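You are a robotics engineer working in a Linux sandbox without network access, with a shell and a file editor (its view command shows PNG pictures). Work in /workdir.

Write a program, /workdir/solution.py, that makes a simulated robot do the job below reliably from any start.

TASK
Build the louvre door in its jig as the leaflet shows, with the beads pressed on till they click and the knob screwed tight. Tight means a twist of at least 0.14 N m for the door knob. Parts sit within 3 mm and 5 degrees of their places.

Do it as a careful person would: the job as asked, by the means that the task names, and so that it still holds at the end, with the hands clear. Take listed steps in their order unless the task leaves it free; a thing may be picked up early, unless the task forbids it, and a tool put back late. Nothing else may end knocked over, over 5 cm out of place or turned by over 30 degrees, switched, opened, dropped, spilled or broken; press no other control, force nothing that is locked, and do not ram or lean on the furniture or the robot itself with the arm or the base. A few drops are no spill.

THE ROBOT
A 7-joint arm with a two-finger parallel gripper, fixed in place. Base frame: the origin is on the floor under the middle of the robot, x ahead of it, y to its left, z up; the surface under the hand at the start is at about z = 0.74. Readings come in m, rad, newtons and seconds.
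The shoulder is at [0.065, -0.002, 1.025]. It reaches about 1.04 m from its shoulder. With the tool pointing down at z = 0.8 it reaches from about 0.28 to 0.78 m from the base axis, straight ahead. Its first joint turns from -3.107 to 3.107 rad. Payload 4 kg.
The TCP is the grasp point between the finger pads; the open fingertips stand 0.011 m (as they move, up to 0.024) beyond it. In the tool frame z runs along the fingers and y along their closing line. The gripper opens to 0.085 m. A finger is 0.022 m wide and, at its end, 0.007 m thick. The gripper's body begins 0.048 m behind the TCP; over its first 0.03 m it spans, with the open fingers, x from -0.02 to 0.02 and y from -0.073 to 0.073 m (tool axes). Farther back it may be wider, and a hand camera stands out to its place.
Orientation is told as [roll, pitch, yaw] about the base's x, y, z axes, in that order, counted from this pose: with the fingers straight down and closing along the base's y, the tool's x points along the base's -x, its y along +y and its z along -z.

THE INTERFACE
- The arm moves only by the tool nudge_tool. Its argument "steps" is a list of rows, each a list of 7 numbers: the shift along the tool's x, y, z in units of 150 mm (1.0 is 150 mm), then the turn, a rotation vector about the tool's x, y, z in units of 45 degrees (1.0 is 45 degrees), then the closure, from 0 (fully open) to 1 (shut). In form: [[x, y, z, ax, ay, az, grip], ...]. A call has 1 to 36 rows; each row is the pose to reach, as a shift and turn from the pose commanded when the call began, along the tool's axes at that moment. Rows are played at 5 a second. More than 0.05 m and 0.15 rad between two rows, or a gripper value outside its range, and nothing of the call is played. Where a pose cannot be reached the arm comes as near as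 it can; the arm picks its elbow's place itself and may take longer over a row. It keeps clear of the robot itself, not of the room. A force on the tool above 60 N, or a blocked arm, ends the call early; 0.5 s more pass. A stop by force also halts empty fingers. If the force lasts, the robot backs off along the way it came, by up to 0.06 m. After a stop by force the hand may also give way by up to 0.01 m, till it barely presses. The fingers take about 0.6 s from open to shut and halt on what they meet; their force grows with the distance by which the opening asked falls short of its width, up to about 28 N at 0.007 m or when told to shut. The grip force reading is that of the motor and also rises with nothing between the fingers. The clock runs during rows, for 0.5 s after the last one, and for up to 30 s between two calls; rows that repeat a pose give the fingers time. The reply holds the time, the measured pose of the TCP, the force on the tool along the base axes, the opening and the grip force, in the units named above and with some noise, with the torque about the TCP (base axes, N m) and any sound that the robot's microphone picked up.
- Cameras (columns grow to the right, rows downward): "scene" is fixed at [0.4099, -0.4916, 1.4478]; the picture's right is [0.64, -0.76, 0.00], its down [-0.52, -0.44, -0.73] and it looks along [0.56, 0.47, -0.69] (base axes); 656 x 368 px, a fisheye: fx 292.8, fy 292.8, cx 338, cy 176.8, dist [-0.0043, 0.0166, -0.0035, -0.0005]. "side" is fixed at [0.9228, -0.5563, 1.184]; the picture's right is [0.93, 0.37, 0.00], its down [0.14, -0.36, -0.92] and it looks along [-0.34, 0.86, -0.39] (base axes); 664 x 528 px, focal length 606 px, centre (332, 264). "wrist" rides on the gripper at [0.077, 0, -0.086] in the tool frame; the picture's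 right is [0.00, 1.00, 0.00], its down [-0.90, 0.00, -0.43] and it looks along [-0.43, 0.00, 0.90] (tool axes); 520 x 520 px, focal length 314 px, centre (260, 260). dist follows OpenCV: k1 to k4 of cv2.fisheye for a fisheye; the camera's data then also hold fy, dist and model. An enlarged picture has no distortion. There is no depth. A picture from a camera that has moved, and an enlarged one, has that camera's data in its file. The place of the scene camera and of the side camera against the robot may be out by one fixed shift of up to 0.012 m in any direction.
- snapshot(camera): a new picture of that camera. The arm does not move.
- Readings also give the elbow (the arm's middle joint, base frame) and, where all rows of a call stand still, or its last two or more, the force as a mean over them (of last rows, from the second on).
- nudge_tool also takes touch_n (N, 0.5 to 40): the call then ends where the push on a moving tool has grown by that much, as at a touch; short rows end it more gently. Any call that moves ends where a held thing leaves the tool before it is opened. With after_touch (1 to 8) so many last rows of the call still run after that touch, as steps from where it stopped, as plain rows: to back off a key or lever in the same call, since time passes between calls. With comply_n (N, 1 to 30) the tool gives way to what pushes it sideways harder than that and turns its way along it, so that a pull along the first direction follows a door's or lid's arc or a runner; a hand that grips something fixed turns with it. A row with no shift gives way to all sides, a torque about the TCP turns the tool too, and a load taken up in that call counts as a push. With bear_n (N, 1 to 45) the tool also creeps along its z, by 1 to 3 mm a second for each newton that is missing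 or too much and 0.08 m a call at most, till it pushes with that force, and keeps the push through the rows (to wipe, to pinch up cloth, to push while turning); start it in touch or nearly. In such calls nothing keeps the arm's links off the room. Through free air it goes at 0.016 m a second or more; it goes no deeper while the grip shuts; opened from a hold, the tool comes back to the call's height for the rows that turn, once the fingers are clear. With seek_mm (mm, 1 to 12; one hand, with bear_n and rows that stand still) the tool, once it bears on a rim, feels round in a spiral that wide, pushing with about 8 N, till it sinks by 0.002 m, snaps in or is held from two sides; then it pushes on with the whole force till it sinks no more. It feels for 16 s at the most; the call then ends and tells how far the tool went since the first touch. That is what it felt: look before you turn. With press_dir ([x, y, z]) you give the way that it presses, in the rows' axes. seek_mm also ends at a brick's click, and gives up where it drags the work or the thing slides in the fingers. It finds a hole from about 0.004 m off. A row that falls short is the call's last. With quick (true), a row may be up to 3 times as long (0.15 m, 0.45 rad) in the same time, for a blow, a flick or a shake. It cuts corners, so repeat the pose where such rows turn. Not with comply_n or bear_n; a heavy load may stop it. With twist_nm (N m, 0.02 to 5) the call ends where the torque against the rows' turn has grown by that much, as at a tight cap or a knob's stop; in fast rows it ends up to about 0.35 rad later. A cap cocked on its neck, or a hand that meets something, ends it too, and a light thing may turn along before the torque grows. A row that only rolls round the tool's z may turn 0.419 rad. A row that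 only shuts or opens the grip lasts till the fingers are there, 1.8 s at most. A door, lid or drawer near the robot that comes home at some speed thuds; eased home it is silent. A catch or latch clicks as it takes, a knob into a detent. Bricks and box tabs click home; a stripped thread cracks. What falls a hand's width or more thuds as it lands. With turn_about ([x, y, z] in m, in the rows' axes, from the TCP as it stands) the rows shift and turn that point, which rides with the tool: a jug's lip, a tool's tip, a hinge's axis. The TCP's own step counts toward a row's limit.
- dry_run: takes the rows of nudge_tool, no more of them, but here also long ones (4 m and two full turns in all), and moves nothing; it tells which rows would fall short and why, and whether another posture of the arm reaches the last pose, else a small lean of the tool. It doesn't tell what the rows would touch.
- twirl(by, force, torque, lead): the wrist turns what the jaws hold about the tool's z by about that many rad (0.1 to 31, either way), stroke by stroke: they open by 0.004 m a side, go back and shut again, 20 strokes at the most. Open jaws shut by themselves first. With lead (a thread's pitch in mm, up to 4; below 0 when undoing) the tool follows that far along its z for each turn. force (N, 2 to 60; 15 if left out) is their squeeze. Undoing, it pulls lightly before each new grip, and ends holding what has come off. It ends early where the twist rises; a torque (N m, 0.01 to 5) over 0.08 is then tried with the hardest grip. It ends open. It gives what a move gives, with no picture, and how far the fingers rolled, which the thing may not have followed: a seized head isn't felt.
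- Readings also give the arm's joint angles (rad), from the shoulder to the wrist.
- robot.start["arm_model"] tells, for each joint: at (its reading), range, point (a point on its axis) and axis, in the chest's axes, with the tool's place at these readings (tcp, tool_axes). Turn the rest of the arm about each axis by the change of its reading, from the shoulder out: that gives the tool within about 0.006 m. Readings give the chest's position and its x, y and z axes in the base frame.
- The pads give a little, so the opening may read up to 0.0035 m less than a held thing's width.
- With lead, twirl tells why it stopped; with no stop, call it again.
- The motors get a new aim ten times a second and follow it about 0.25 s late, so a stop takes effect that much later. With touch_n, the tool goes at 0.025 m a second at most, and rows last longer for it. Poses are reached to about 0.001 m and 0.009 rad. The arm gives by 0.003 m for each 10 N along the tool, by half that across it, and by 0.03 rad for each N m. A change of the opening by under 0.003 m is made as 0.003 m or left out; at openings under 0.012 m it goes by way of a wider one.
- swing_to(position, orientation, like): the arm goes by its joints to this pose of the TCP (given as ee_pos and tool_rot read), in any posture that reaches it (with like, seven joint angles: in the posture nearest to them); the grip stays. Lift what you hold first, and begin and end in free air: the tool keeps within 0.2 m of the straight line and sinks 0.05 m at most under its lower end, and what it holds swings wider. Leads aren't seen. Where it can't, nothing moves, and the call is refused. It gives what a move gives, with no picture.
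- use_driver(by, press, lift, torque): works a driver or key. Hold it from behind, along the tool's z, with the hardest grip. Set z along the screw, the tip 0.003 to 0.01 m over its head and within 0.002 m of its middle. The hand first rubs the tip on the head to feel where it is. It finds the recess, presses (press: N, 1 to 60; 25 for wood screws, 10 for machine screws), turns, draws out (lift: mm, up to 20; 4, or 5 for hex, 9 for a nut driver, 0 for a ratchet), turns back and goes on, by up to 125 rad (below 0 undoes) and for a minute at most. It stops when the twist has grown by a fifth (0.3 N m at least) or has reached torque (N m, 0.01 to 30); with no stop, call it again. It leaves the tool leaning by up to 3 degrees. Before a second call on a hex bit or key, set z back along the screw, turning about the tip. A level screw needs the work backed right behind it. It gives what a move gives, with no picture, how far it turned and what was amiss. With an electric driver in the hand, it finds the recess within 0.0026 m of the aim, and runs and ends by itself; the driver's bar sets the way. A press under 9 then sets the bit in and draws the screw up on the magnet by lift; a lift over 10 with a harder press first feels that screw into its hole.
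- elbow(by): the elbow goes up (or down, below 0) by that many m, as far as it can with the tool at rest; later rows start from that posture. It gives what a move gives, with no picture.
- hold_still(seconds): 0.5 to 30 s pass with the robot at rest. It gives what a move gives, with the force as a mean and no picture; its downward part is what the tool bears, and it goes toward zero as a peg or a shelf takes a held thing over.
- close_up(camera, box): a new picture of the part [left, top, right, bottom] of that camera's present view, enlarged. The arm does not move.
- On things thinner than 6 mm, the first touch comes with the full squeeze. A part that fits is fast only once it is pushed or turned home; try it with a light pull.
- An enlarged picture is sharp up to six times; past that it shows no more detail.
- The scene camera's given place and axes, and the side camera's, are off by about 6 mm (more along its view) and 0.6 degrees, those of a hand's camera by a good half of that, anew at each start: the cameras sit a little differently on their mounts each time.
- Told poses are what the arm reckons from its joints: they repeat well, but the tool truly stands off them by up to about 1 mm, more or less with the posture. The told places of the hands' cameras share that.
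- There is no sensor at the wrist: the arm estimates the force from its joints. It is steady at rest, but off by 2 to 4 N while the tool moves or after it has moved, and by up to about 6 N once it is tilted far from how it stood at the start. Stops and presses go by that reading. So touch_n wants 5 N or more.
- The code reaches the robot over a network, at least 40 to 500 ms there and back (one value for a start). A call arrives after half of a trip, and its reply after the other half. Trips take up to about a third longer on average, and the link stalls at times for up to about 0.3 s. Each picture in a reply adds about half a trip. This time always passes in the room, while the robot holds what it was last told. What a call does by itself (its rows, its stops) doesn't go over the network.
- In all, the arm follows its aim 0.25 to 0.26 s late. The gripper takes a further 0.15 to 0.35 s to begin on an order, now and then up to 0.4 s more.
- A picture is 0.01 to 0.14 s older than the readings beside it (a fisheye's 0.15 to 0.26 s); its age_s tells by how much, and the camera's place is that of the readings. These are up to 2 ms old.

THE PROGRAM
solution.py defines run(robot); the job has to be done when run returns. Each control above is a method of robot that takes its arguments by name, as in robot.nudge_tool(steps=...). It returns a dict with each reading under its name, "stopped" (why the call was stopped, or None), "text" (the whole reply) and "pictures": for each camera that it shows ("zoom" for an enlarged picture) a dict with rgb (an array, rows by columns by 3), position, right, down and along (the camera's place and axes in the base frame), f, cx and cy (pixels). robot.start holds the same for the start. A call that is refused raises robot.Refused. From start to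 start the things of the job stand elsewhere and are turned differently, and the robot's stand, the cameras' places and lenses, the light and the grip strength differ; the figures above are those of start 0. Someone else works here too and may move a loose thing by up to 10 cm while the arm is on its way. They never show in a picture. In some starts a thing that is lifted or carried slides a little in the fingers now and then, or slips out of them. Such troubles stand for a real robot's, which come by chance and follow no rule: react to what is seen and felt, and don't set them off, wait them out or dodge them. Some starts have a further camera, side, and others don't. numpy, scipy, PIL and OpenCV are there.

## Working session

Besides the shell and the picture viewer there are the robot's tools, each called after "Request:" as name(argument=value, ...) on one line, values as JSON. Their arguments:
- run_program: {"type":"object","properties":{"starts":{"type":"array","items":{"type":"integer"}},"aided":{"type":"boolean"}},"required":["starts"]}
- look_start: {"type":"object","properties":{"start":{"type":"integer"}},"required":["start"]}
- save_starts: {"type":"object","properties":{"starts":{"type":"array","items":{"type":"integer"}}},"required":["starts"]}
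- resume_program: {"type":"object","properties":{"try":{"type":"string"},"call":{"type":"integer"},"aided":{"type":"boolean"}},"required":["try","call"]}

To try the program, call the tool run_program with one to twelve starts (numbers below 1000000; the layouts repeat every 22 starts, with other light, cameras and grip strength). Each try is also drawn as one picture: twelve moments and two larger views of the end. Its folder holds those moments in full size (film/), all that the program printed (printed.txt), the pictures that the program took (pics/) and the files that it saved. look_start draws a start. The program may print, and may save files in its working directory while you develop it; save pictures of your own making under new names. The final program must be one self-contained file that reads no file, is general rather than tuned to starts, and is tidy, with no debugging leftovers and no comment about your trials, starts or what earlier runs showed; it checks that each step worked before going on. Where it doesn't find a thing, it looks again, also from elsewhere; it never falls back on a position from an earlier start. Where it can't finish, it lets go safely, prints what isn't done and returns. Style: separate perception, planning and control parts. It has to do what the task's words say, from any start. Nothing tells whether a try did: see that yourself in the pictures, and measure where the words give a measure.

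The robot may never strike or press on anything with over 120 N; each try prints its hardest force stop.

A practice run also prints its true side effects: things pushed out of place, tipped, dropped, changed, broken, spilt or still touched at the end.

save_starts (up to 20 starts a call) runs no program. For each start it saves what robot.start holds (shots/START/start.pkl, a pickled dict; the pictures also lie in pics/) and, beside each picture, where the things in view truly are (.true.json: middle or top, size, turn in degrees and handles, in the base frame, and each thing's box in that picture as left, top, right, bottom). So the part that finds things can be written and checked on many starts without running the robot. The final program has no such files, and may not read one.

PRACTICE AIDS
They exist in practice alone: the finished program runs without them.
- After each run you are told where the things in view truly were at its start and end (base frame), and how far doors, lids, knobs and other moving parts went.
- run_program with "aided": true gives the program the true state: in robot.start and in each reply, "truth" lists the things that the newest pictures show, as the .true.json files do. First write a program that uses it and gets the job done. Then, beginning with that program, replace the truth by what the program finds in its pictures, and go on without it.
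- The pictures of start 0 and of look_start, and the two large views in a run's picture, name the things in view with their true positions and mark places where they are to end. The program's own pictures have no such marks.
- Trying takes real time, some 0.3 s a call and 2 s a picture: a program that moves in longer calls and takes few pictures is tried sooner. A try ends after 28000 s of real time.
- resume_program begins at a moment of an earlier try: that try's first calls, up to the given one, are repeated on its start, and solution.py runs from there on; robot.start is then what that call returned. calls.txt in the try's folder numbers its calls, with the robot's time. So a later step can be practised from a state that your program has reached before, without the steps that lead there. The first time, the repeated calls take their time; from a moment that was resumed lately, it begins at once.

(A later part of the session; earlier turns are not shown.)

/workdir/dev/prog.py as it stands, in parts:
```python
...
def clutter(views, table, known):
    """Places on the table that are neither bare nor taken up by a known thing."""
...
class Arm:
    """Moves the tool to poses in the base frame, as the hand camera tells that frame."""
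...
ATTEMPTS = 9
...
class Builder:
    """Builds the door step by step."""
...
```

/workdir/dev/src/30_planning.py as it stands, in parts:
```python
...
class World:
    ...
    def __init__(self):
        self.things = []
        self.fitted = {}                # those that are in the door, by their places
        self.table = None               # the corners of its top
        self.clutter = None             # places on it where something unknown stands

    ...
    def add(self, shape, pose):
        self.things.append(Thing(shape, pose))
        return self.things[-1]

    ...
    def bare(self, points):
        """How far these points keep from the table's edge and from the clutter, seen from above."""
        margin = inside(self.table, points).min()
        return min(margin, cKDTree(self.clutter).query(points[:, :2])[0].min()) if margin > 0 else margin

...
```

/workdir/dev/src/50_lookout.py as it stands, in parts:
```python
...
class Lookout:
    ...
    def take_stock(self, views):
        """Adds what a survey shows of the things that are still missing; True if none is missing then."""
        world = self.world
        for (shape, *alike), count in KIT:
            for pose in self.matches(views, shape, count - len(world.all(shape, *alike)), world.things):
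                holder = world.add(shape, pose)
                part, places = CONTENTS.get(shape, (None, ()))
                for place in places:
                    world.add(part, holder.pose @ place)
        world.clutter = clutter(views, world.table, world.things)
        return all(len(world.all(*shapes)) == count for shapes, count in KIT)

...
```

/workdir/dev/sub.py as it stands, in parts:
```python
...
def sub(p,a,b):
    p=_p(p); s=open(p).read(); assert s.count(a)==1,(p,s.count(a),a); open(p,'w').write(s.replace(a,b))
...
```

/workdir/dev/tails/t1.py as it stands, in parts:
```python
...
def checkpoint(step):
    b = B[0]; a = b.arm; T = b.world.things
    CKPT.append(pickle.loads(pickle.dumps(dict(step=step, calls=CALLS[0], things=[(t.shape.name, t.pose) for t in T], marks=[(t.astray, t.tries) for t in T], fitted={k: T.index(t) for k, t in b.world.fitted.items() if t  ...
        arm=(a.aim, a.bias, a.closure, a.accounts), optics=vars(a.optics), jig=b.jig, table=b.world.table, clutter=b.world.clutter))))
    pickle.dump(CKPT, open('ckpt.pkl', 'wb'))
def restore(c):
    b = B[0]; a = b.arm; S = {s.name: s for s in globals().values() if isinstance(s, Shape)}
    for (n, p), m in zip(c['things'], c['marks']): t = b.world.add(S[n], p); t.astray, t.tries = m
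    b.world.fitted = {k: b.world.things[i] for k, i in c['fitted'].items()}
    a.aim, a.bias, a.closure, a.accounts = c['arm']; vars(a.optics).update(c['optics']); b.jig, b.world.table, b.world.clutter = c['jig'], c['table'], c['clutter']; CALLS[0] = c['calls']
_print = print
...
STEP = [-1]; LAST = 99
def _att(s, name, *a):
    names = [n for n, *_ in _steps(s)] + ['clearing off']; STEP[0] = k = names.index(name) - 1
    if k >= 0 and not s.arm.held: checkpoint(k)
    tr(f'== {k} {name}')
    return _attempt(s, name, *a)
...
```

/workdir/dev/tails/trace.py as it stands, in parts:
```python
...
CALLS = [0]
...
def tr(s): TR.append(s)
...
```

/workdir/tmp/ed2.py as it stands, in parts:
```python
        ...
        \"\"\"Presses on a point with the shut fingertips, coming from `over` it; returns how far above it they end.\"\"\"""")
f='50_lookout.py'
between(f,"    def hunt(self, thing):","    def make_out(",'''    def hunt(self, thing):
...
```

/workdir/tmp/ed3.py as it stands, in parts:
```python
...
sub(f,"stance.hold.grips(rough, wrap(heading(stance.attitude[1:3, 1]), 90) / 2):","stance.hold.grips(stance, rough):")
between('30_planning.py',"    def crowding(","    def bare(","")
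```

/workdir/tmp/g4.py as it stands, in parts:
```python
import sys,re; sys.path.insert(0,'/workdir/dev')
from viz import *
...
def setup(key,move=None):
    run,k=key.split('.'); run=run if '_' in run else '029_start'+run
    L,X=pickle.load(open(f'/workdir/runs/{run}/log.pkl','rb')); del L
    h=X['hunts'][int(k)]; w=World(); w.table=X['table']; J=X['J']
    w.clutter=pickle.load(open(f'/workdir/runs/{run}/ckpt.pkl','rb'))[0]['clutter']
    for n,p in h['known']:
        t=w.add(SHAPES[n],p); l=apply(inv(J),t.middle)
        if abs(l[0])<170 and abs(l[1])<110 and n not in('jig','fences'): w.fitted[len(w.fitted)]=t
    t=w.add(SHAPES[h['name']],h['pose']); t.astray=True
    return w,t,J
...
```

```bash
cd /workdir; python3 - <<'E'
import sys; sys.path.insert(0,'/workdir/dev')
from sub import *
sub('30_planning.py',"self.clutter = None             # places on it where something unknown stands","self.clutter = None             # a search tree of the places on it where something unknown stands")
sub('30_planning.py',"cKDTree(self.clutter).query(","self.clutter.query(")
sub('50_lookout.py',"world.clutter = clutter(views, world.table, world.things)","world.clutter = cKDTree(clutter(views, world.table, world.things))")
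E
sed -i "s/clutter=b.world.clutter)/clutter=b.world.clutter.data)/; s/c\['jig'\], c\['table'\], c\['clutter'\];/c['jig'], c['table'], cKDTree(c['clutter']);/" dev/tails/trace.py
sed -i "s/w.clutter=pickle.load(open(f'\/workdir\/runs\/{run}\/ckpt.pkl','rb'))\[0\]\['clutter'\]/w.clutter=cKDTree(pickle.load(open(f'\/workdir\/runs\/{run}\/ckpt.pkl','rb'))[0]['clutter'])/" tmp/g4.py
cat > dev/tails/x6.py <<'E'
ODDS = {'knob stile': .1, 'plain stile': .1, 'rail': .15, 'peg': .25, 'slat': .22, 'bead': .4, 'knob': .8}
WAYS = {'slat': (45, 240), 'bead': (20, 300), 'knob': (25, 400)}
DONE = set(); ATTEMPTS = 5; BEGAN = [0]
def _want(name):
    if STEP[0] in DONE: return None
    DONE.add(STEP[0])
    return RNG[0].uniform(*WAYS.get(name, (25, 350))) if RNG[0].random() < ODDS[name] else None
WANT[0] = _want
def _att6(s, name, *a):
    BEGAN[0] = CALLS[0]
    return _att(s, name, *a)
Builder.attempt = _att6
_call6 = Arm.call
def _capped(s, *a, **k):
    if CALLS[0] - BEGAN[0] > 420: raise RuntimeError('too many calls')
    return _call6(s, *a, **k)
Arm.call = _capped
def print(*a): tr('!! ' + ' '.join(map(str, a))); (_print(*a) if ':' not in a[0] or a[0].startswith('Not') else None)
E
python3 dev/build.py log trace t1; timeout 300 python3 tmp/g4.py 100.1 110.2; python3 dev/build.py log trace t1 drop x6; rm -rf tmp/src_030; cp -r dev/src tmp/src_030
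```

```text
built 2176 lines
100.1 peg at=[-338.  108.   -8.] up=[ 1. -0. -0.] rough (0.0, 0.7, 14.0, 180.0, 40.0, 0.0, 0.0) w=8 -> [-251.   80.    9.] up=[0. 0. 1.] t=15
110.2 peg at=[-343.   73.   -8.] up=[1. 0. 0.] rough (0.0, 0.7, 14.0, 180.0, 40.0, 0.0, 0.0) w=8 -> [-253.   81.    9.] up=[0. 0. 1.] t=62
built 2227 lines
```

Request:
run_program(starts=[112,113,114,115,116,117,118,119,120,121,122,123], aided=true)

```text
start 112: the program ran to its end; ended at 1511 s after 600 calls; force stops 0; side effects: none; picture: runs/030_start112/film.png
truly, at the start (base frame, m): knob stile middle [0.306, 0.456, 0.761], turned 45.0 degrees; plain stile middle [0.252, 0.5, 0.755], turned 45.0 degrees; door rail middle [0.951, 0.197, 0.755], turned -106.0 degrees; door rail middle [0.136, 0.599, 0.755], turned 28.0 degrees; walnut peg middle [0.254, 0.647, 0.767], turned -135.0 degrees; walnut peg middle [0.279, 0.622, 0.767], turned -135.0 degrees; walnut peg middle [0.279, 0.673, 0.767], turned -135.0 degrees; walnut peg middle [0.305, 0.647, 0.767], turned -135.0 degrees; louvre slat middle [0.588, 0.035, 0.77], turned -45.0 degrees; louvre slat middle [0.606, 0.016, 0.77], turned -45.0 degrees; louvre slat middle [0.624, -0.002, 0.77], turned -45.0 degrees; louvre slat middle [0.643, -0.02, 0.77], turned -45.0 degrees; louvre slat middle [0.661, -0.039, 0.77], turned -45.0 degrees; louvre slat middle [0.68, -0.057, 0.77], turned -45.0 degrees; louvre slat middle [0.698, -0.076, 0.77], turned -45.0 degrees; louvre slat middle [0.716, -0.094, 0.77], turned -45.0 degrees
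truly, at the end (base frame, m): knob stile middle [0.422, 0.21, 0.773], turned -45.0 degrees; plain stile middle [0.547, 0.335, 0.767], turned -45.0 degrees; door rail middle [0.588, 0.168, 0.767], turned -45.0 degrees; door rail middle [0.38, 0.376, 0.767], turned -45.0 degrees; walnut peg middle [0.443, 0.439, 0.773], turned 180.0 degrees; walnut peg middle [0.318, 0.314, 0.773], turned 180.0 degrees; walnut peg middle [0.65, 0.231, 0.773], turned 125.0 degrees; walnut peg middle [0.526, 0.106, 0.773], turned 135.0 degrees; louvre slat middle [0.409, 0.348, 0.768], turned -45.0 degrees; louvre slat middle [0.428, 0.329, 0.768], turned -45.0 degrees; louvre slat middle [0.446, 0.311, 0.768], turned -45.0 degrees; louvre slat middle [0.464, 0.293, 0.768], turned -45.0 degrees; louvre slat middle [0.483, 0.275, 0.768], turned -45.0 degrees; louvre slat middle [0.556, 0.2, 0.768], turned 135.0 degrees; louvre slat middle [0.501, 0.256, 0.768], turned -45.0 degrees; louvre slat middle [0.519, 0.237, 0.768], turned -45.0 degrees
The door is built.

start 113: the program ran to its end; ended at 2144 s after 764 calls; force stops 0; side effects: none; picture: runs/030_start113/film.png
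truly, at the start (base frame, m): knob stile middle [0.527, 0.098, 0.761], turned -4.0 degrees; plain stile middle [0.532, 0.179, 0.755], turned -1.0 degrees; door rail middle [0.74, -0.48, 0.755], turned 172.0 degrees; door rail middle [0.43, 0.336, 0.755], turned 47.0 degrees; walnut peg middle [0.587, 0.278, 0.767], turned 180.0 degrees; walnut peg middle [0.587, 0.242, 0.767], turned 180.0 degrees; walnut peg middle [0.623, 0.278, 0.767], turned 180.0 degrees; walnut peg middle [0.623, 0.242, 0.767], turned 180.0 degrees; louvre slat middle [0.39, -0.391, 0.77], turned -90.0 degrees; louvre slat middle [0.39, -0.417, 0.77], turned -90.0 degrees; louvre slat middle [0.39, -0.443, 0.77], turned -90.0 degrees; louvre slat middle [0.39, -0.469, 0.77], turned -90.0 degrees; louvre slat middle [0.39, -0.495, 0.77], turned -90.0 degrees; louvre slat middle [0.39, -0.521, 0.77], turned -90.0 degrees; louvre slat middle [0.39, -0.547, 0.77], turned -90.0 degrees; louvre slat middle [0.39, -0.573, 0.77], turned -90.0 degrees
truly, at the end (base frame, m): knob stile middle [0.397, -0.15, 0.773], turned -90.0 degrees; plain stile middle [0.573, -0.15, 0.767], turned -90.0 degrees; door rail middle [0.485, -0.297, 0.767], turned 90.0 degrees; door rail middle [0.485, -0.003, 0.767], turned 90.0 degrees; walnut peg middle [0.397, -0.297, 0.773], turned 86.0 degrees; walnut peg middle [0.397, -0.003, 0.773], turned 62.0 degrees; walnut peg middle [0.573, -0.297, 0.773], turned -177.0 degrees; walnut peg middle [0.573, -0.003, 0.773], turned 136.0 degrees; louvre slat middle [0.485, -0.043, 0.768], turned -90.0 degrees; louvre slat middle [0.485, -0.251, 0.768], turned -90.0 degrees; louvre slat middle [0.485, -0.069, 0.768], turned -90.0 degrees; louvre slat middle [0.485,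 -0.095, 0.768], turned -90.0 degrees; louvre slat middle [0.485, -0.121, 0.768], turned -90.0 degrees; louvre slat middle [0.485, -0.147, 0.768], turned -90.0 degrees; louvre slat middle [0.485, -0.225, 0.768], turned 90.0 degrees; louvre slat middle [0.308, -0.485, 0.743], turned -178.0 degrees
Not done: slat 8, slat 9, far bead, near bead, knob, tightening the knob

start 114: the program ran to its end; ended at 588 s after 281 calls; force stops 0; side effects: none; picture: runs/030_start114/film.png
truly, at the start (base frame, m): knob stile middle [0.749, 0.147, 0.761], turned -1.0 degrees; plain stile middle [0.653, 0.227, 0.755], turned -178.0 degrees; door rail middle [0.689, -0.459, 0.755], turned 38.0 degrees; door rail middle [0.403, 0.354, 0.755], turned -127.0 degrees; walnut peg middle [0.587, 0.328, 0.767], turned 180.0 degrees; walnut peg middle [0.587, 0.292, 0.767], turned 180.0 degrees; walnut peg middle [0.623, 0.328, 0.767], turned 180.0 degrees; walnut peg middle [0.623, 0.292, 0.767], turned 180.0 degrees; louvre slat middle [0.39, -0.341, 0.77], turned -90.0 degrees; louvre slat middle [0.39, -0.367, 0.77], turned -90.0 degrees; louvre slat middle [0.39, -0.393, 0.77], turned -90.0 degrees; louvre slat middle [0.39, -0.419, 0.77], turned -90.0 degrees; louvre slat middle [0.39, -0.445, 0.77], turned -90.0 degrees; louvre slat middle [0.39, -0.471, 0.77], turned -90.0 degrees; louvre slat middle [0.39, -0.497, 0.77], turned -90.0 degrees; louvre slat middle [0.39, -0.523, 0.77], turned -90.0 degrees
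truly, at the end (base frame, m): knob stile middle [0.397, -0.1, 0.773], turned -90.0 degrees; plain stile middle [0.573, -0.1, 0.767], turned -90.0 degrees; door rail middle [0.484, -0.247, 0.767], turned 90.0 degrees; door rail middle [0.486, 0.047, 0.767], turned -90.0 degrees; walnut peg middle [0.397, -0.247, 0.773], turned 91.0 degrees; walnut peg middle [0.397, 0.047, 0.773], turned 135.0 degrees; walnut peg middle [0.675, 0.177, 0.761], turned 151.0 degrees; walnut peg middle [0.573, 0.047, 0.773], turned 135.0 degrees; louvre slat middle [0.39, -0.341, 0.77], turned -90.0 degrees; louvre slat middle [0.39, -0.367, 0.77], turned -90.0 degrees; louvre slat middle [0.39, -0.393, 0.77], turned -90.0 degrees; louvre slat middle [0.39, -0.419, 0.77], turned -90.0 degrees; louvre slat middle [0.39, -0.445, 0.77], turned -90.0 degrees; louvre slat middle [0.39, -0.471, 0.77], turned -90.0 degrees; louvre slat middle [0.39, -0.497, 0.77], turned -90.0 degrees; louvre slat middle [0.39, -0.523, 0.77], turned -90.0 degrees
Not done: peg 4, slat 1, slat 2, slat 3, slat 4, slat 5, slat 6, slat 7, slat 8, slat 9, far bead, near bead, knob, tightening the knob

start 115: the program ran to its end; ended at 1937 s after 710 calls; force stops 0; side effects: none; picture: runs/030_start115/film.png
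truly, at the start (base frame, m): knob stile middle [0.474, 0.05, 0.761], turned 3.0 degrees; plain stile middle [0.468, 0.122, 0.755], turned -1.0 degrees; door rail middle [0.714, -0.536, 0.755], turned 122.0 degrees; door rail middle [0.381, 0.279, 0.755], turned 16.0 degrees; walnut peg middle [0.587, 0.228, 0.767], turned 180.0 degrees; walnut peg middle [0.587, 0.192, 0.767], turned 180.0 degrees; walnut peg middle [0.623, 0.228, 0.767], turned 180.0 degrees; walnut peg middle [0.623, 0.192, 0.767], turned 180.0 degrees; louvre slat middle [0.39, -0.441, 0.77], turned -90.0 degrees; louvre slat middle [0.39, -0.467, 0.77], turned -90.0 degrees; louvre slat middle [0.39, -0.493, 0.77], turned -90.0 degrees; louvre slat middle [0.39, -0.519, 0.77], turned -90.0 degrees; louvre slat middle [0.39, -0.545, 0.77], turned -90.0 degrees; louvre slat middle [0.39, -0.571, 0.77], turned -90.0 degrees; louvre slat middle [0.39, -0.597, 0.77], turned -90.0 degrees; louvre slat middle [0.39, -0.623, 0.77], turned -90.0 degrees
truly, at the end (base frame, m): knob stile middle [0.397, -0.2, 0.773], turned -90.0 degrees; plain stile middle [0.573, -0.2, 0.767], turned -90.0 degrees; door rail middle [0.485, -0.347, 0.767], turned 90.0 degrees; door rail middle [0.485, -0.053, 0.767], turned -90.0 degrees; walnut peg middle [0.573, -0.053, 0.773], turned 135.0 degrees; walnut peg middle [0.397, -0.053, 0.773], turned -180.0 degrees; walnut peg middle [0.573, -0.347, 0.773], turned 64.0 degrees; walnut peg middle [0.397, -0.347, 0.773], turned 135.0 degrees; louvre slat middle [0.485, -0.093, 0.768], turned -90.0 degrees; louvre slat middle [0.485, -0.119, 0.768], turned -90.0 degrees; louvre slat middle [0.485, -0.145, 0.768], turned -90.0 degrees; louvre slat middle [0.485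, -0.171, 0.768], turned -90.0 degrees; louvre slat middle [0.485, -0.197, 0.768], turned -90.0 degrees; louvre slat middle [0.485, -0.223, 0.768], turned -90.0 degrees; louvre slat middle [0.485, -0.301, 0.768], turned 90.0 degrees; louvre slat middle [0.485, -0.249, 0.768], turned -90.0 degrees
The door is built.

start 116: the program ran to its end; ended at 26 s after 14 calls; force stops 0; side effects: none; picture: runs/030_start116/film.png
truly, at the start (base frame, m): knob stile middle [0.3, 0.449, 0.761], turned 47.0 degrees; plain stile middle [0.252, 0.5, 0.755], turned 45.0 degrees; door rail middle [0.925, 0.098, 0.755], turned -151.0 degrees; door rail middle [0.113, 0.542, 0.755], turned 156.0 degrees; walnut peg middle [0.254, 0.647, 0.767], turned -135.0 degrees; walnut peg middle [0.279, 0.622, 0.767], turned -135.0 degrees; walnut peg middle [0.279, 0.672, 0.767], turned -135.0 degrees; walnut peg middle [0.305, 0.647, 0.767], turned -135.0 degrees; louvre slat middle [0.588, 0.035, 0.77], turned -45.0 degrees; louvre slat middle [0.606, 0.016, 0.77], turned -45.0 degrees; louvre slat middle [0.624, -0.002, 0.77], turned -45.0 degrees; louvre slat middle [0.643, -0.021, 0.77], turned -45.0 degrees; louvre slat middle [0.661, -0.039, 0.77], turned -45.0 degrees; louvre slat middle [0.68, -0.057, 0.77], turned -45.0 degrees; louvre slat middle [0.698, -0.076, 0.77], turned -45.0 degrees; louvre slat middle [0.716, -0.094, 0.77], turned -45.0 degrees
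truly, at the end (base frame, m): knob stile middle [0.3, 0.449, 0.761], turned 47.0 degrees; plain stile middle [0.252, 0.5, 0.755], turned 45.0 degrees; door rail middle [0.925, 0.098, 0.755], turned -151.0 degrees; door rail middle [0.113, 0.542, 0.755], turned 156.0 degrees; walnut peg middle [0.254, 0.647, 0.767], turned -135.0 degrees; walnut peg middle [0.279, 0.622, 0.767], turned -135.0 degrees; walnut peg middle [0.279, 0.672, 0.767], turned -135.0 degrees; walnut peg middle [0.305, 0.647, 0.767], turned -135.0 degrees; louvre slat middle [0.588, 0.035, 0.77], turned -45.0 degrees; louvre slat middle [0.606, 0.016, 0.77], turned -45.0 degrees; louvre slat middle [0.624, -0.002, 0.77], turned -45.0 degrees; louvre slat middle [0.643, -0.021, 0.77], turned -45.0 degrees; louvre slat middle [0.661, -0.039, 0.77], turned -45.0 degrees; louvre slat middle [0.68, -0.057, 0.77], turned -45.0 degrees; louvre slat middle [0.698, -0.076, 0.77], turned -45.0 degrees; louvre slat middle [0.716, -0.094, 0.77], turned -45.0 degrees
Not done: finding the kit, first stile, second stile, left rail, right rail, peg 1, peg 2, peg 3, peg 4, slat 1, slat 2, slat 3, slat 4, slat 5, slat 6, slat 7, slat 8, slat 9, far bead, near bead, knob, tightening the knob

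start 117: the program ran to its end; ended at 2066 s after 820 calls; force stops 0; side effects: none; picture: runs/030_start117/film.png
truly, at the start (base frame, m): knob stile middle [0.37, 0.437, 0.761], turned -139.0 degrees; plain stile middle [0.288, 0.465, 0.755], turned 45.0 degrees; door rail middle [0.944, 0.129, 0.755], turned 56.0 degrees; door rail middle [0.16, 0.57, 0.755], turned -124.0 degrees; walnut peg middle [0.289, 0.612, 0.767], turned -135.0 degrees; walnut peg middle [0.315, 0.586, 0.767], turned -135.0 degrees; walnut peg middle [0.315, 0.637, 0.767], turned -135.0 degrees; walnut peg middle [0.34, 0.612, 0.767], turned -135.0 degrees; louvre slat middle [0.623, -0.001, 0.77], turned -45.0 degrees; louvre slat middle [0.641, -0.019, 0.77], turned -45.0 degrees; louvre slat middle [0.66, -0.037, 0.77], turned -45.0 degrees; louvre slat middle [0.678, -0.056, 0.77], turned -45.0 degrees; louvre slat middle [0.697, -0.074, 0.77], turned -45.0 degrees; louvre slat middle [0.715, -0.092, 0.77], turned -45.0 degrees; louvre slat middle [0.733, -0.111, 0.77], turned -45.0 degrees; louvre slat middle [0.752, -0.129, 0.77], turned -45.0 degrees
truly, at the end (base frame, m): knob stile middle [0.457, 0.175, 0.773], turned -45.0 degrees; plain stile middle [0.582, 0.3, 0.767], turned -45.0 degrees; door rail middle [0.624, 0.133, 0.767], turned 135.0 degrees; door rail middle [0.415, 0.341, 0.767], turned 135.0 degrees; walnut peg middle [0.478, 0.404, 0.773], turned -180.0 degrees; walnut peg middle [0.354, 0.279, 0.773], turned -120.0 degrees; walnut peg middle [0.686, 0.196, 0.773], turned 135.0 degrees; walnut peg middle [0.562, 0.071, 0.773], turned 180.0 degrees; louvre slat middle [0.445, 0.313, 0.768], turned -45.0 degrees; louvre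 slat middle [0.463, 0.294, 0.768], turned -45.0 degrees; louvre slat middle [0.481, 0.276, 0.768], turned -45.0 degrees; louvre slat middle [0.5, 0.257, 0.768], turned -45.0 degrees; louvre slat middle [0.591, 0.166, 0.768], turned 135.0 degrees; louvre slat middle [0.518, 0.239, 0.768], turned -45.0 degrees; louvre slat middle [0.536, 0.221, 0.768], turned -45.0 degrees; louvre slat middle [0.555, 0.203, 0.768], turned -45.0 degrees
Not done: knob, tightening the knob

start 118: the program ran to its end; ended at 1692 s after 669 calls; force stops 0; side effects: none; picture: runs/030_start118/film.png
truly, at the start (base frame, m): knob stile middle [0.337, 0.497, 0.761], turned 45.0 degrees; plain stile middle [0.277, 0.535, 0.755], turned 44.0 degrees; door rail middle [0.943, 0.255, 0.755], turned 114.0 degrees; door rail middle [0.193, 0.714, 0.755], turned -64.0 degrees; walnut peg middle [0.289, 0.682, 0.767], turned -135.0 degrees; walnut peg middle [0.315, 0.657, 0.767], turned -135.0 degrees; walnut peg middle [0.315, 0.708, 0.767], turned -135.0 degrees; walnut peg middle [0.34, 0.682, 0.767], turned -135.0 degrees; louvre slat middle [0.623, 0.07, 0.77], turned -45.0 degrees; louvre slat middle [0.641, 0.052, 0.77], turned -45.0 degrees; louvre slat middle [0.66, 0.033, 0.77], turned -45.0 degrees; louvre slat middle [0.678, 0.015, 0.77], turned -45.0 degrees; louvre slat middle [0.697, -0.003, 0.77], turned -45.0 degrees; louvre slat middle [0.715, -0.022, 0.77], turned -45.0 degrees; louvre slat middle [0.733, -0.04, 0.77], turned -45.0 degrees; louvre slat middle [0.752, -0.059, 0.77], turned -45.0 degrees
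truly, at the end (base frame, m): knob stile middle [0.457, 0.245, 0.773], turned -45.0 degrees; plain stile middle [0.582, 0.37, 0.767], turned -45.0 degrees; door rail middle [0.624, 0.204, 0.767], turned 135.0 degrees; door rail middle [0.415, 0.412, 0.767], turned -45.0 degrees; walnut peg middle [0.478, 0.474, 0.773], turned -180.0 degrees; walnut peg middle [0.353, 0.35, 0.773], turned -180.0 degrees; walnut peg middle [0.686, 0.266, 0.773], turned 180.0 degrees; walnut peg middle [0.561, 0.141, 0.773], turned 130.0 degrees; louvre slat middle [0.445, 0.383, 0.768], turned -45.0 degrees; louvre slat middle [0.463, 0.365, 0.768], turned -45.0 degrees; louvre slat middle [0.481, 0.347, 0.768], turned -45.0 degrees; louvre slat middle [0.499, 0.328, 0.768], turned -45.0 degrees; louvre slat middle [0.518, 0.31, 0.768], turned -45.0 degrees; louvre slat middle [0.536, 0.291, 0.768], turned -45.0 degrees; louvre slat middle [0.554, 0.273, 0.768], turned -45.0 degrees; louvre slat middle [0.573, 0.254, 0.768], turned -45.0 degrees
The door is built.

start 119: the program ran to its end; ended at 2660 s after 933 calls; force stops 0; side effects: none; picture: runs/030_start119/film.png
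truly, at the start (base frame, m): knob stile middle [0.337, 0.471, 0.761], turned -136.0 degrees; plain stile middle [0.281, 0.521, 0.755], turned 44.0 degrees; door rail middle [0.87, 0.15, 0.755], turned 44.0 degrees; door rail middle [0.16, 0.634, 0.755], turned -119.0 degrees; walnut peg middle [0.289, 0.682, 0.767], turned -135.0 degrees; walnut peg middle [0.315, 0.657, 0.767], turned -135.0 degrees; walnut peg middle [0.315, 0.708, 0.767], turned -135.0 degrees; walnut peg middle [0.34, 0.682, 0.767], turned -135.0 degrees; louvre slat middle [0.623, 0.07, 0.77], turned -45.0 degrees; louvre slat middle [0.641, 0.052, 0.77], turned -45.0 degrees; louvre slat middle [0.66, 0.033, 0.77], turned -45.0 degrees; louvre slat middle [0.678, 0.015, 0.77], turned -45.0 degrees; louvre slat middle [0.697, -0.003, 0.77], turned -45.0 degrees; louvre slat middle [0.715, -0.022, 0.77], turned -45.0 degrees; louvre slat middle [0.733, -0.04, 0.77], turned -45.0 degrees; louvre slat middle [0.752, -0.059, 0.77], turned -45.0 degrees
truly, at the end (base frame, m): knob stile middle [0.457, 0.246, 0.773], turned -45.0 degrees; plain stile middle [0.582, 0.37, 0.767], turned -45.0 degrees; door rail middle [0.415, 0.411, 0.767], turned -45.0 degrees; door rail middle [0.624, 0.204, 0.767], turned 135.0 degrees; walnut peg middle [0.478, 0.474, 0.773], turned 180.0 degrees; walnut peg middle [0.353, 0.349, 0.773], turned 180.0 degrees; walnut peg middle [0.686, 0.266, 0.773], turned 180.0 degrees; walnut peg middle [0.562, 0.142, 0.773], turned 135.0 degrees; louvre slat middle [0.445, 0.384, 0.768], turned -45.0 degrees; louvre slat middle [0.591, 0.236, 0.768], turned 135.0 degrees; louvre slat middle [0.463, 0.365, 0.768], turned -45.0 degrees; louvre slat middle [0.481, 0.347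, 0.768], turned -45.0 degrees; louvre slat middle [0.499, 0.328, 0.768], turned -45.0 degrees; louvre slat middle [0.518, 0.31, 0.768], turned -45.0 degrees; louvre slat middle [0.573, 0.255, 0.768], turned 135.0 degrees; louvre slat middle [0.536, 0.292, 0.768], turned -45.0 degrees
Not done: knob, tightening the knob

start 120: the program ran to its end; ended at 913 s after 346 calls; force stops 0; side effects: none; picture: runs/030_start120/film.png
truly, at the start (base frame, m): knob stile middle [0.223, 0.508, 0.761], turned 40.0 degrees; plain stile middle [0.182, 0.571, 0.755], turned 45.0 degrees; door rail middle [0.823, 0.227, 0.755], turned 51.0 degrees; door rail middle [0.06, 0.656, 0.755], turned -95.0 degrees; walnut peg middle [0.183, 0.718, 0.767], turned -135.0 degrees; walnut peg middle [0.208, 0.692, 0.767], turned -135.0 degrees; walnut peg middle [0.208, 0.743, 0.767], turned -135.0 degrees; walnut peg middle [0.234, 0.718, 0.767], turned -135.0 degrees; louvre slat middle [0.517, 0.105, 0.77], turned -45.0 degrees; louvre slat middle [0.535, 0.087, 0.77], turned -45.0 degrees; louvre slat middle [0.554, 0.069, 0.77], turned -45.0 degrees; louvre slat middle [0.572, 0.05, 0.77], turned -45.0 degrees; louvre slat middle [0.59, 0.032, 0.77], turned -45.0 degrees; louvre slat middle [0.609, 0.014, 0.77], turned -45.0 degrees; louvre slat middle [0.627, -0.005, 0.77], turned -45.0 degrees; louvre slat middle [0.646, -0.023, 0.77], turned -45.0 degrees
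truly, at the end (base frame, m): knob stile middle [0.351, 0.281, 0.773], turned -45.0 degrees; plain stile middle [0.476, 0.405, 0.767], turned -45.0 degrees; door rail middle [0.518, 0.239, 0.767], turned 135.0 degrees; door rail middle [0.309, 0.447, 0.767], turned 135.0 degrees; walnut peg middle [0.183, 0.718, 0.767], turned -135.0 degrees; walnut peg middle [0.247, 0.385, 0.773], turned 151.0 degrees; walnut peg middle [0.208, 0.743, 0.767], turned -135.0 degrees; walnut peg middle [0.279, 0.601, 0.761], turned -114.0 degrees; louvre slat middle [0.517, 0.105, 0.77], turned -45.0 degrees; louvre slat middle [0.535, 0.087, 0.77], turned -45.0 degrees; louvre slat middle [0.554, 0.069, 0.77], turned -45.0 degrees; louvre slat middle [0.572, 0.05, 0.77], turned -45.0 degrees; louvre slat middle [0.59, 0.032, 0.77], turned -45.0 degrees; louvre slat middle [0.609, 0.014, 0.77], turned -45.0 degrees; louvre slat middle [0.627, -0.005, 0.77], turned -45.0 degrees; louvre slat middle [0.646, -0.023, 0.77], turned -45.0 degrees
Not done: peg 2, peg 3, peg 4, slat 1, slat 2, slat 3, slat 4, slat 5, slat 6, slat 7, slat 8, slat 9, far bead, near bead, knob, tightening the knob

start 121: the program ran to its end; ended at 1619 s after 496 calls; force stops 0; side effects: none; picture: runs/030_start121/film.png
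truly, at the start (base frame, m): knob stile middle [0.328, 0.39, 0.761], turned 50.0 degrees; plain stile middle [0.306, 0.494, 0.755], turned 40.0 degrees; door rail middle [0.962, 0.032, 0.755], turned -135.0 degrees; door rail middle [0.143, 0.498, 0.755], turned -62.0 degrees; walnut peg middle [0.289, 0.612, 0.767], turned -135.0 degrees; walnut peg middle [0.315, 0.586, 0.767], turned -135.0 degrees; walnut peg middle [0.315, 0.637, 0.767], turned -135.0 degrees; walnut peg middle [0.34, 0.612, 0.767], turned -135.0 degrees; louvre slat middle [0.623, -0.001, 0.77], turned -45.0 degrees; louvre slat middle [0.641, -0.019, 0.77], turned -45.0 degrees; louvre slat middle [0.66, -0.037, 0.77], turned -45.0 degrees; louvre slat middle [0.678, -0.056, 0.77], turned -45.0 degrees; louvre slat middle [0.697, -0.074, 0.77], turned -45.0 degrees; louvre slat middle [0.715, -0.092, 0.77], turned -45.0 degrees; louvre slat middle [0.733, -0.111, 0.77], turned -45.0 degrees; louvre slat middle [0.752, -0.129, 0.77], turned -45.0 degrees
truly, at the end (base frame, m): knob stile middle [0.457, 0.174, 0.773], turned -45.0 degrees; plain stile middle [0.582, 0.299, 0.767], turned -45.0 degrees; door rail middle [0.962, 0.032, 0.755], turned -135.0 degrees; door rail middle [0.368, 0.491, 0.755], turned 148.0 degrees; walnut peg middle [0.289, 0.612, 0.767], turned -135.0 degrees; walnut peg middle [0.315, 0.586, 0.767], turned -135.0 degrees; walnut peg middle [0.315, 0.637, 0.767], turned -135.0 degrees; walnut peg middle [0.34, 0.612, 0.767], turned -135.0 degrees; louvre slat middle [0.623, -0.001, 0.77], turned -45.0 degrees; louvre slat middle [0.641, -0.019, 0.77], turned -45.0 degrees; louvre slat middle [0.66, -0.037, 0.77], turned -45.0 degrees; louvre slat middle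 [0.678, -0.056, 0.77], turned -45.0 degrees; louvre slat middle [0.697, -0.074, 0.77], turned -45.0 degrees; louvre slat middle [0.715, -0.092, 0.77], turned -45.0 degrees; louvre slat middle [0.733, -0.111, 0.77], turned -45.0 degrees; louvre slat middle [0.752, -0.129, 0.77], turned -45.0 degrees
END RuntimeError('too many calls')

start 122: the program ran to its end; ended at 1656 s after 638 calls; force stops 0; side effects: none; picture: runs/030_start122/film.png
truly, at the start (base frame, m): knob stile middle [0.393, 0.525, 0.761], turned 46.0 degrees; plain stile middle [0.309, 0.534, 0.755], turned 46.0 degrees; door rail middle [1.016, 0.275, 0.755], turned 73.0 degrees; door rail middle [0.158, 0.61, 0.755], turned 54.0 degrees; walnut peg middle [0.289, 0.682, 0.767], turned -135.0 degrees; walnut peg middle [0.315, 0.657, 0.767], turned -135.0 degrees; walnut peg middle [0.315, 0.708, 0.767], turned -135.0 degrees; walnut peg middle [0.34, 0.682, 0.767], turned -135.0 degrees; louvre slat middle [0.623, 0.07, 0.77], turned -45.0 degrees; louvre slat middle [0.641, 0.052, 0.77], turned -45.0 degrees; louvre slat middle [0.66, 0.033, 0.77], turned -45.0 degrees; louvre slat middle [0.678, 0.015, 0.77], turned -45.0 degrees; louvre slat middle [0.697, -0.003, 0.77], turned -45.0 degrees; louvre slat middle [0.715, -0.022, 0.77], turned -45.0 degrees; louvre slat middle [0.733, -0.04, 0.77], turned -45.0 degrees; louvre slat middle [0.752, -0.059, 0.77], turned -45.0 degrees
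truly, at the end (base frame, m): knob stile middle [0.457, 0.245, 0.773], turned -45.0 degrees; plain stile middle [0.582, 0.37, 0.767], turned -45.0 degrees; door rail middle [0.624, 0.203, 0.767], turned 135.0 degrees; door rail middle [0.415, 0.412, 0.767], turned -45.0 degrees; walnut peg middle [0.478, 0.474, 0.773], turned -180.0 degrees; walnut peg middle [0.354, 0.349, 0.773], turned -180.0 degrees; walnut peg middle [0.686, 0.266, 0.773], turned -180.0 degrees; walnut peg middle [0.561, 0.141, 0.773], turned 140.0 degrees; louvre slat middle [0.444, 0.383, 0.768], turned -45.0 degrees; louvre slat middle [0.463, 0.365, 0.768], turned -45.0 degrees; louvre slat middle [0.481, 0.346, 0.768], turned -45.0 degrees; louvre slat middle [0.5, 0.328, 0.768], turned -45.0 degrees; louvre slat middle [0.518, 0.309, 0.768], turned -45.0 degrees; louvre slat middle [0.592, 0.236, 0.768], turned 135.0 degrees; louvre slat middle [0.573, 0.254, 0.768], turned 135.0 degrees; louvre slat middle [0.536, 0.291, 0.768], turned -45.0 degrees
The door is built.

start 123: the program ran to its end; ended at 1480 s after 605 calls; force stops 0; side effects: none; picture: runs/030_start123/film.png
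truly, at the start (base frame, m): knob stile middle [0.284, 0.437, 0.761], turned 44.0 degrees; plain stile middle [0.251, 0.514, 0.755], turned 45.0 degrees; door rail middle [0.879, 0.105, 0.755], turned 33.0 degrees; door rail middle [0.097, 0.613, 0.755], turned 112.0 degrees; walnut peg middle [0.254, 0.647, 0.767], turned -135.0 degrees; walnut peg middle [0.279, 0.622, 0.767], turned -135.0 degrees; walnut peg middle [0.279, 0.673, 0.767], turned -135.0 degrees; walnut peg middle [0.305, 0.647, 0.767], turned -135.0 degrees; louvre slat middle [0.588, 0.035, 0.77], turned -45.0 degrees; louvre slat middle [0.606, 0.016, 0.77], turned -45.0 degrees; louvre slat middle [0.624, -0.002, 0.77], turned -45.0 degrees; louvre slat middle [0.643, -0.02, 0.77], turned -45.0 degrees; louvre slat middle [0.661, -0.039, 0.77], turned -45.0 degrees; louvre slat middle [0.68, -0.057, 0.77], turned -45.0 degrees; louvre slat middle [0.698, -0.076, 0.77], turned -45.0 degrees; louvre slat middle [0.716, -0.094, 0.77], turned -45.0 degrees
truly, at the end (base frame, m): knob stile middle [0.422, 0.21, 0.773], turned -45.0 degrees; plain stile middle [0.547, 0.335, 0.767], turned -45.0 degrees; door rail middle [0.589, 0.168, 0.767], turned -45.0 degrees; door rail middle [0.38, 0.377, 0.767], turned 135.0 degrees; walnut peg middle [0.442, 0.439, 0.773], turned -180.0 degrees; walnut peg middle [0.318, 0.314, 0.773], turned -180.0 degrees; walnut peg middle [0.65, 0.231, 0.773], turned 135.0 degrees; walnut peg middle [0.526, 0.106, 0.773], turned 136.0 degrees; louvre slat middle [0.409, 0.348, 0.768], turned -45.0 degrees; louvre slat middle [0.427, 0.33, 0.768], turned -45.0 degrees; louvre slat middle [0.446, 0.311, 0.768], turned -45.0 degrees; louvre slat middle [0.464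, 0.293, 0.768], turned -45.0 degrees; louvre slat middle [0.482, 0.274, 0.768], turned -45.0 degrees; louvre slat middle [0.501, 0.256, 0.768], turned -45.0 degrees; louvre slat middle [0.519, 0.238, 0.768], turned -45.0 degrees; louvre slat middle [0.537, 0.219, 0.768], turned -45.0 degrees
The door is built.
```

```bash
cd /workdir && ls runs | tail -20 && cat dev/ev.sh && wc -l dev/src/*.py && cat runs/030_start116/trace.txt | head -60; ls runs/030_start116/pics
```

```text
029_start104
029_start105
029_start106
029_start107
029_start108
029_start109
029_start110
029_start111
030_start112
030_start113
030_start114
030_start115
030_start116
030_start117
030_start118
030_start119
030_start120
030_start121
030_start122
030_start123
#!/bin/bash
# events of a run, from the first trouble of each step on
for d in "$@"; do echo "#### $d"; awk '/^==/{h=$0; on=0} /PROVOKED|^!!/{if(!on){print h; on=1}} on && /PROVOKED|^!!|HUNT|TAKE|LEAVE|DRAG/{print}' runs/$d/trace.txt | sed -e 's/ v\[\([0-9]*\),[0-9, ]*\]/ v\1/; s/\.0,/,/g; s/\.0)/)/; s/  */ /g; s/\[ /[/g; s/has slipped out of the fingers/SLIP/' | awk '!(/^!!/ && $0==p){print} {p=$0}' | cut -c1-130; done
   179 dev/src/00_head.py
    94 dev/src/10_kit.py
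   236 dev/src/20_perception.py
   195 dev/src/22_fit.py
    62 dev/src/24_scene.py
   197 dev/src/26_stray.py
   130 dev/src/30_planning.py
   188 dev/src/32_grips.py
   143 dev/src/40_control.py
   177 dev/src/50_lookout.py
   163 dev/src/52_handler.py
   283 dev/src/54_builder.py
  2047 total
== -1 finding the kit
  #1 nudge n=21  F=[ 1.   1.  -1.2] gap=85.1  
  #2 nudge n=11  F=[-0.6  0.6 -2.6] gap=85.1   | err=[-0.2 -0.3  0.2 -0.1 -0.2 -0.2]
  view 0 q=[ 2.1 -0.2  1.9  1.5  0.2  1.4 -0.2]
  #4 nudge n=10  F=[ 0.4  0.5 -2.4] gap=85.1   | err=[-0.1  0.3  0.5 -0.1  0.1  0. ]
  view 1 q=[ 2.5 -0.2  1.8  1.5  0.2  1.4 -0.2]
  #6 nudge n=10  F=[ 1.4  0.9 -1.9] gap=85.1   | err=[ 0.4  0.  -0.3  0.1 -0.1 -0.1]
  view 2 q=[ 3.  -0.3  1.7  1.5  0.3  1.5 -0.3]
  #8 nudge n=10  F=[ 1.9  1.5 -2.2] gap=85.1  out of reach, approached as far as the arm can: row 2 (row 2: joint 1 at its end (1 is at the shoulder); short by 0.024 m and 0.052 rad) | err=[-43.7 188.7  -8.8  -4.6   0.5  26.9]
!! finding the kit: the arm was stopped on its way
  #9 nudge n=7  F=[ 0.1  1.3 -2.5] gap=85.1  out of reach, approached as far as the arm can: row 1 (row 1: joint 1 at its end (1 is at the shoulder); short by 0.004 m and 0.017 rad) | err=[-7.9 84.  -3.4 -1.9  0.9 11.8]
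!! finding the kit: the arm was stopped on its way
  #10 nudge n=9  F=[ 1.2  1.2 -1.5] gap=85.1  out of reach, approached as far as the arm can: row 1 (row 1: joint 1 at its end (1 is at the shoulder); short by 0.007 m and 0.017 rad) | err=[-37.2 170.6  -8.7  -4.2   1.1  24.2]
!! finding the kit: the arm was stopped on its way
  #11 nudge n=5  F=[ 0.8  0.2 -1. ] gap=85.1   | err=[-0.8  1.2 -2.1  0.2  1.1 -0. ]
  #12 nudge n=3  F=[ 0.9 -1.1 -0.1] gap=85.1  out of reach, approached as far as the arm can: row 1 (row 1: joint 1 at its end (1 is at the shoulder); short by 0.003 m and 0.017 rad) | err=[-0.   1.1 -2.1  0.3  1.1 -0. ]
!! finding the kit: the arm has not got there
  #13 nudge n=7  F=[ 0.6 -0.9 -1. ] gap=85.1  out of reach, approached as far as the arm can: row 1 (row 1: joint 1 at its end (1 is at the shoulder); short by 0.008 m and 0.017 rad) | err=[-7.4 87.2 -5.5 -2.   1.7 12.1]
!! finding the kit: the arm was stopped on its way
== 21 clearing off
  #14 nudge n=4  F=[ 0.7 -0.9 -1. ] gap=42.2   | err=[0.  0.1 0.  0.  0.  0. ]
!! Not done: finding the kit, first stile, second stile, left rail, right rail, peg 1, peg 2, peg 3, peg 4, slat 1, slat 2, slat 3, slat 4, slat 5, slat 6, slat 7, slat 8, slat 9, far bead, near bead, knob, tightening the knob
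000_scene.json
000_scene.png
000_side.json
000_side.png
000_wrist.json
000_wrist.png
004_wrist.json
004_wrist.png
006_wrist.json
006_wrist.png
009_wrist.json
009_wrist.png
```

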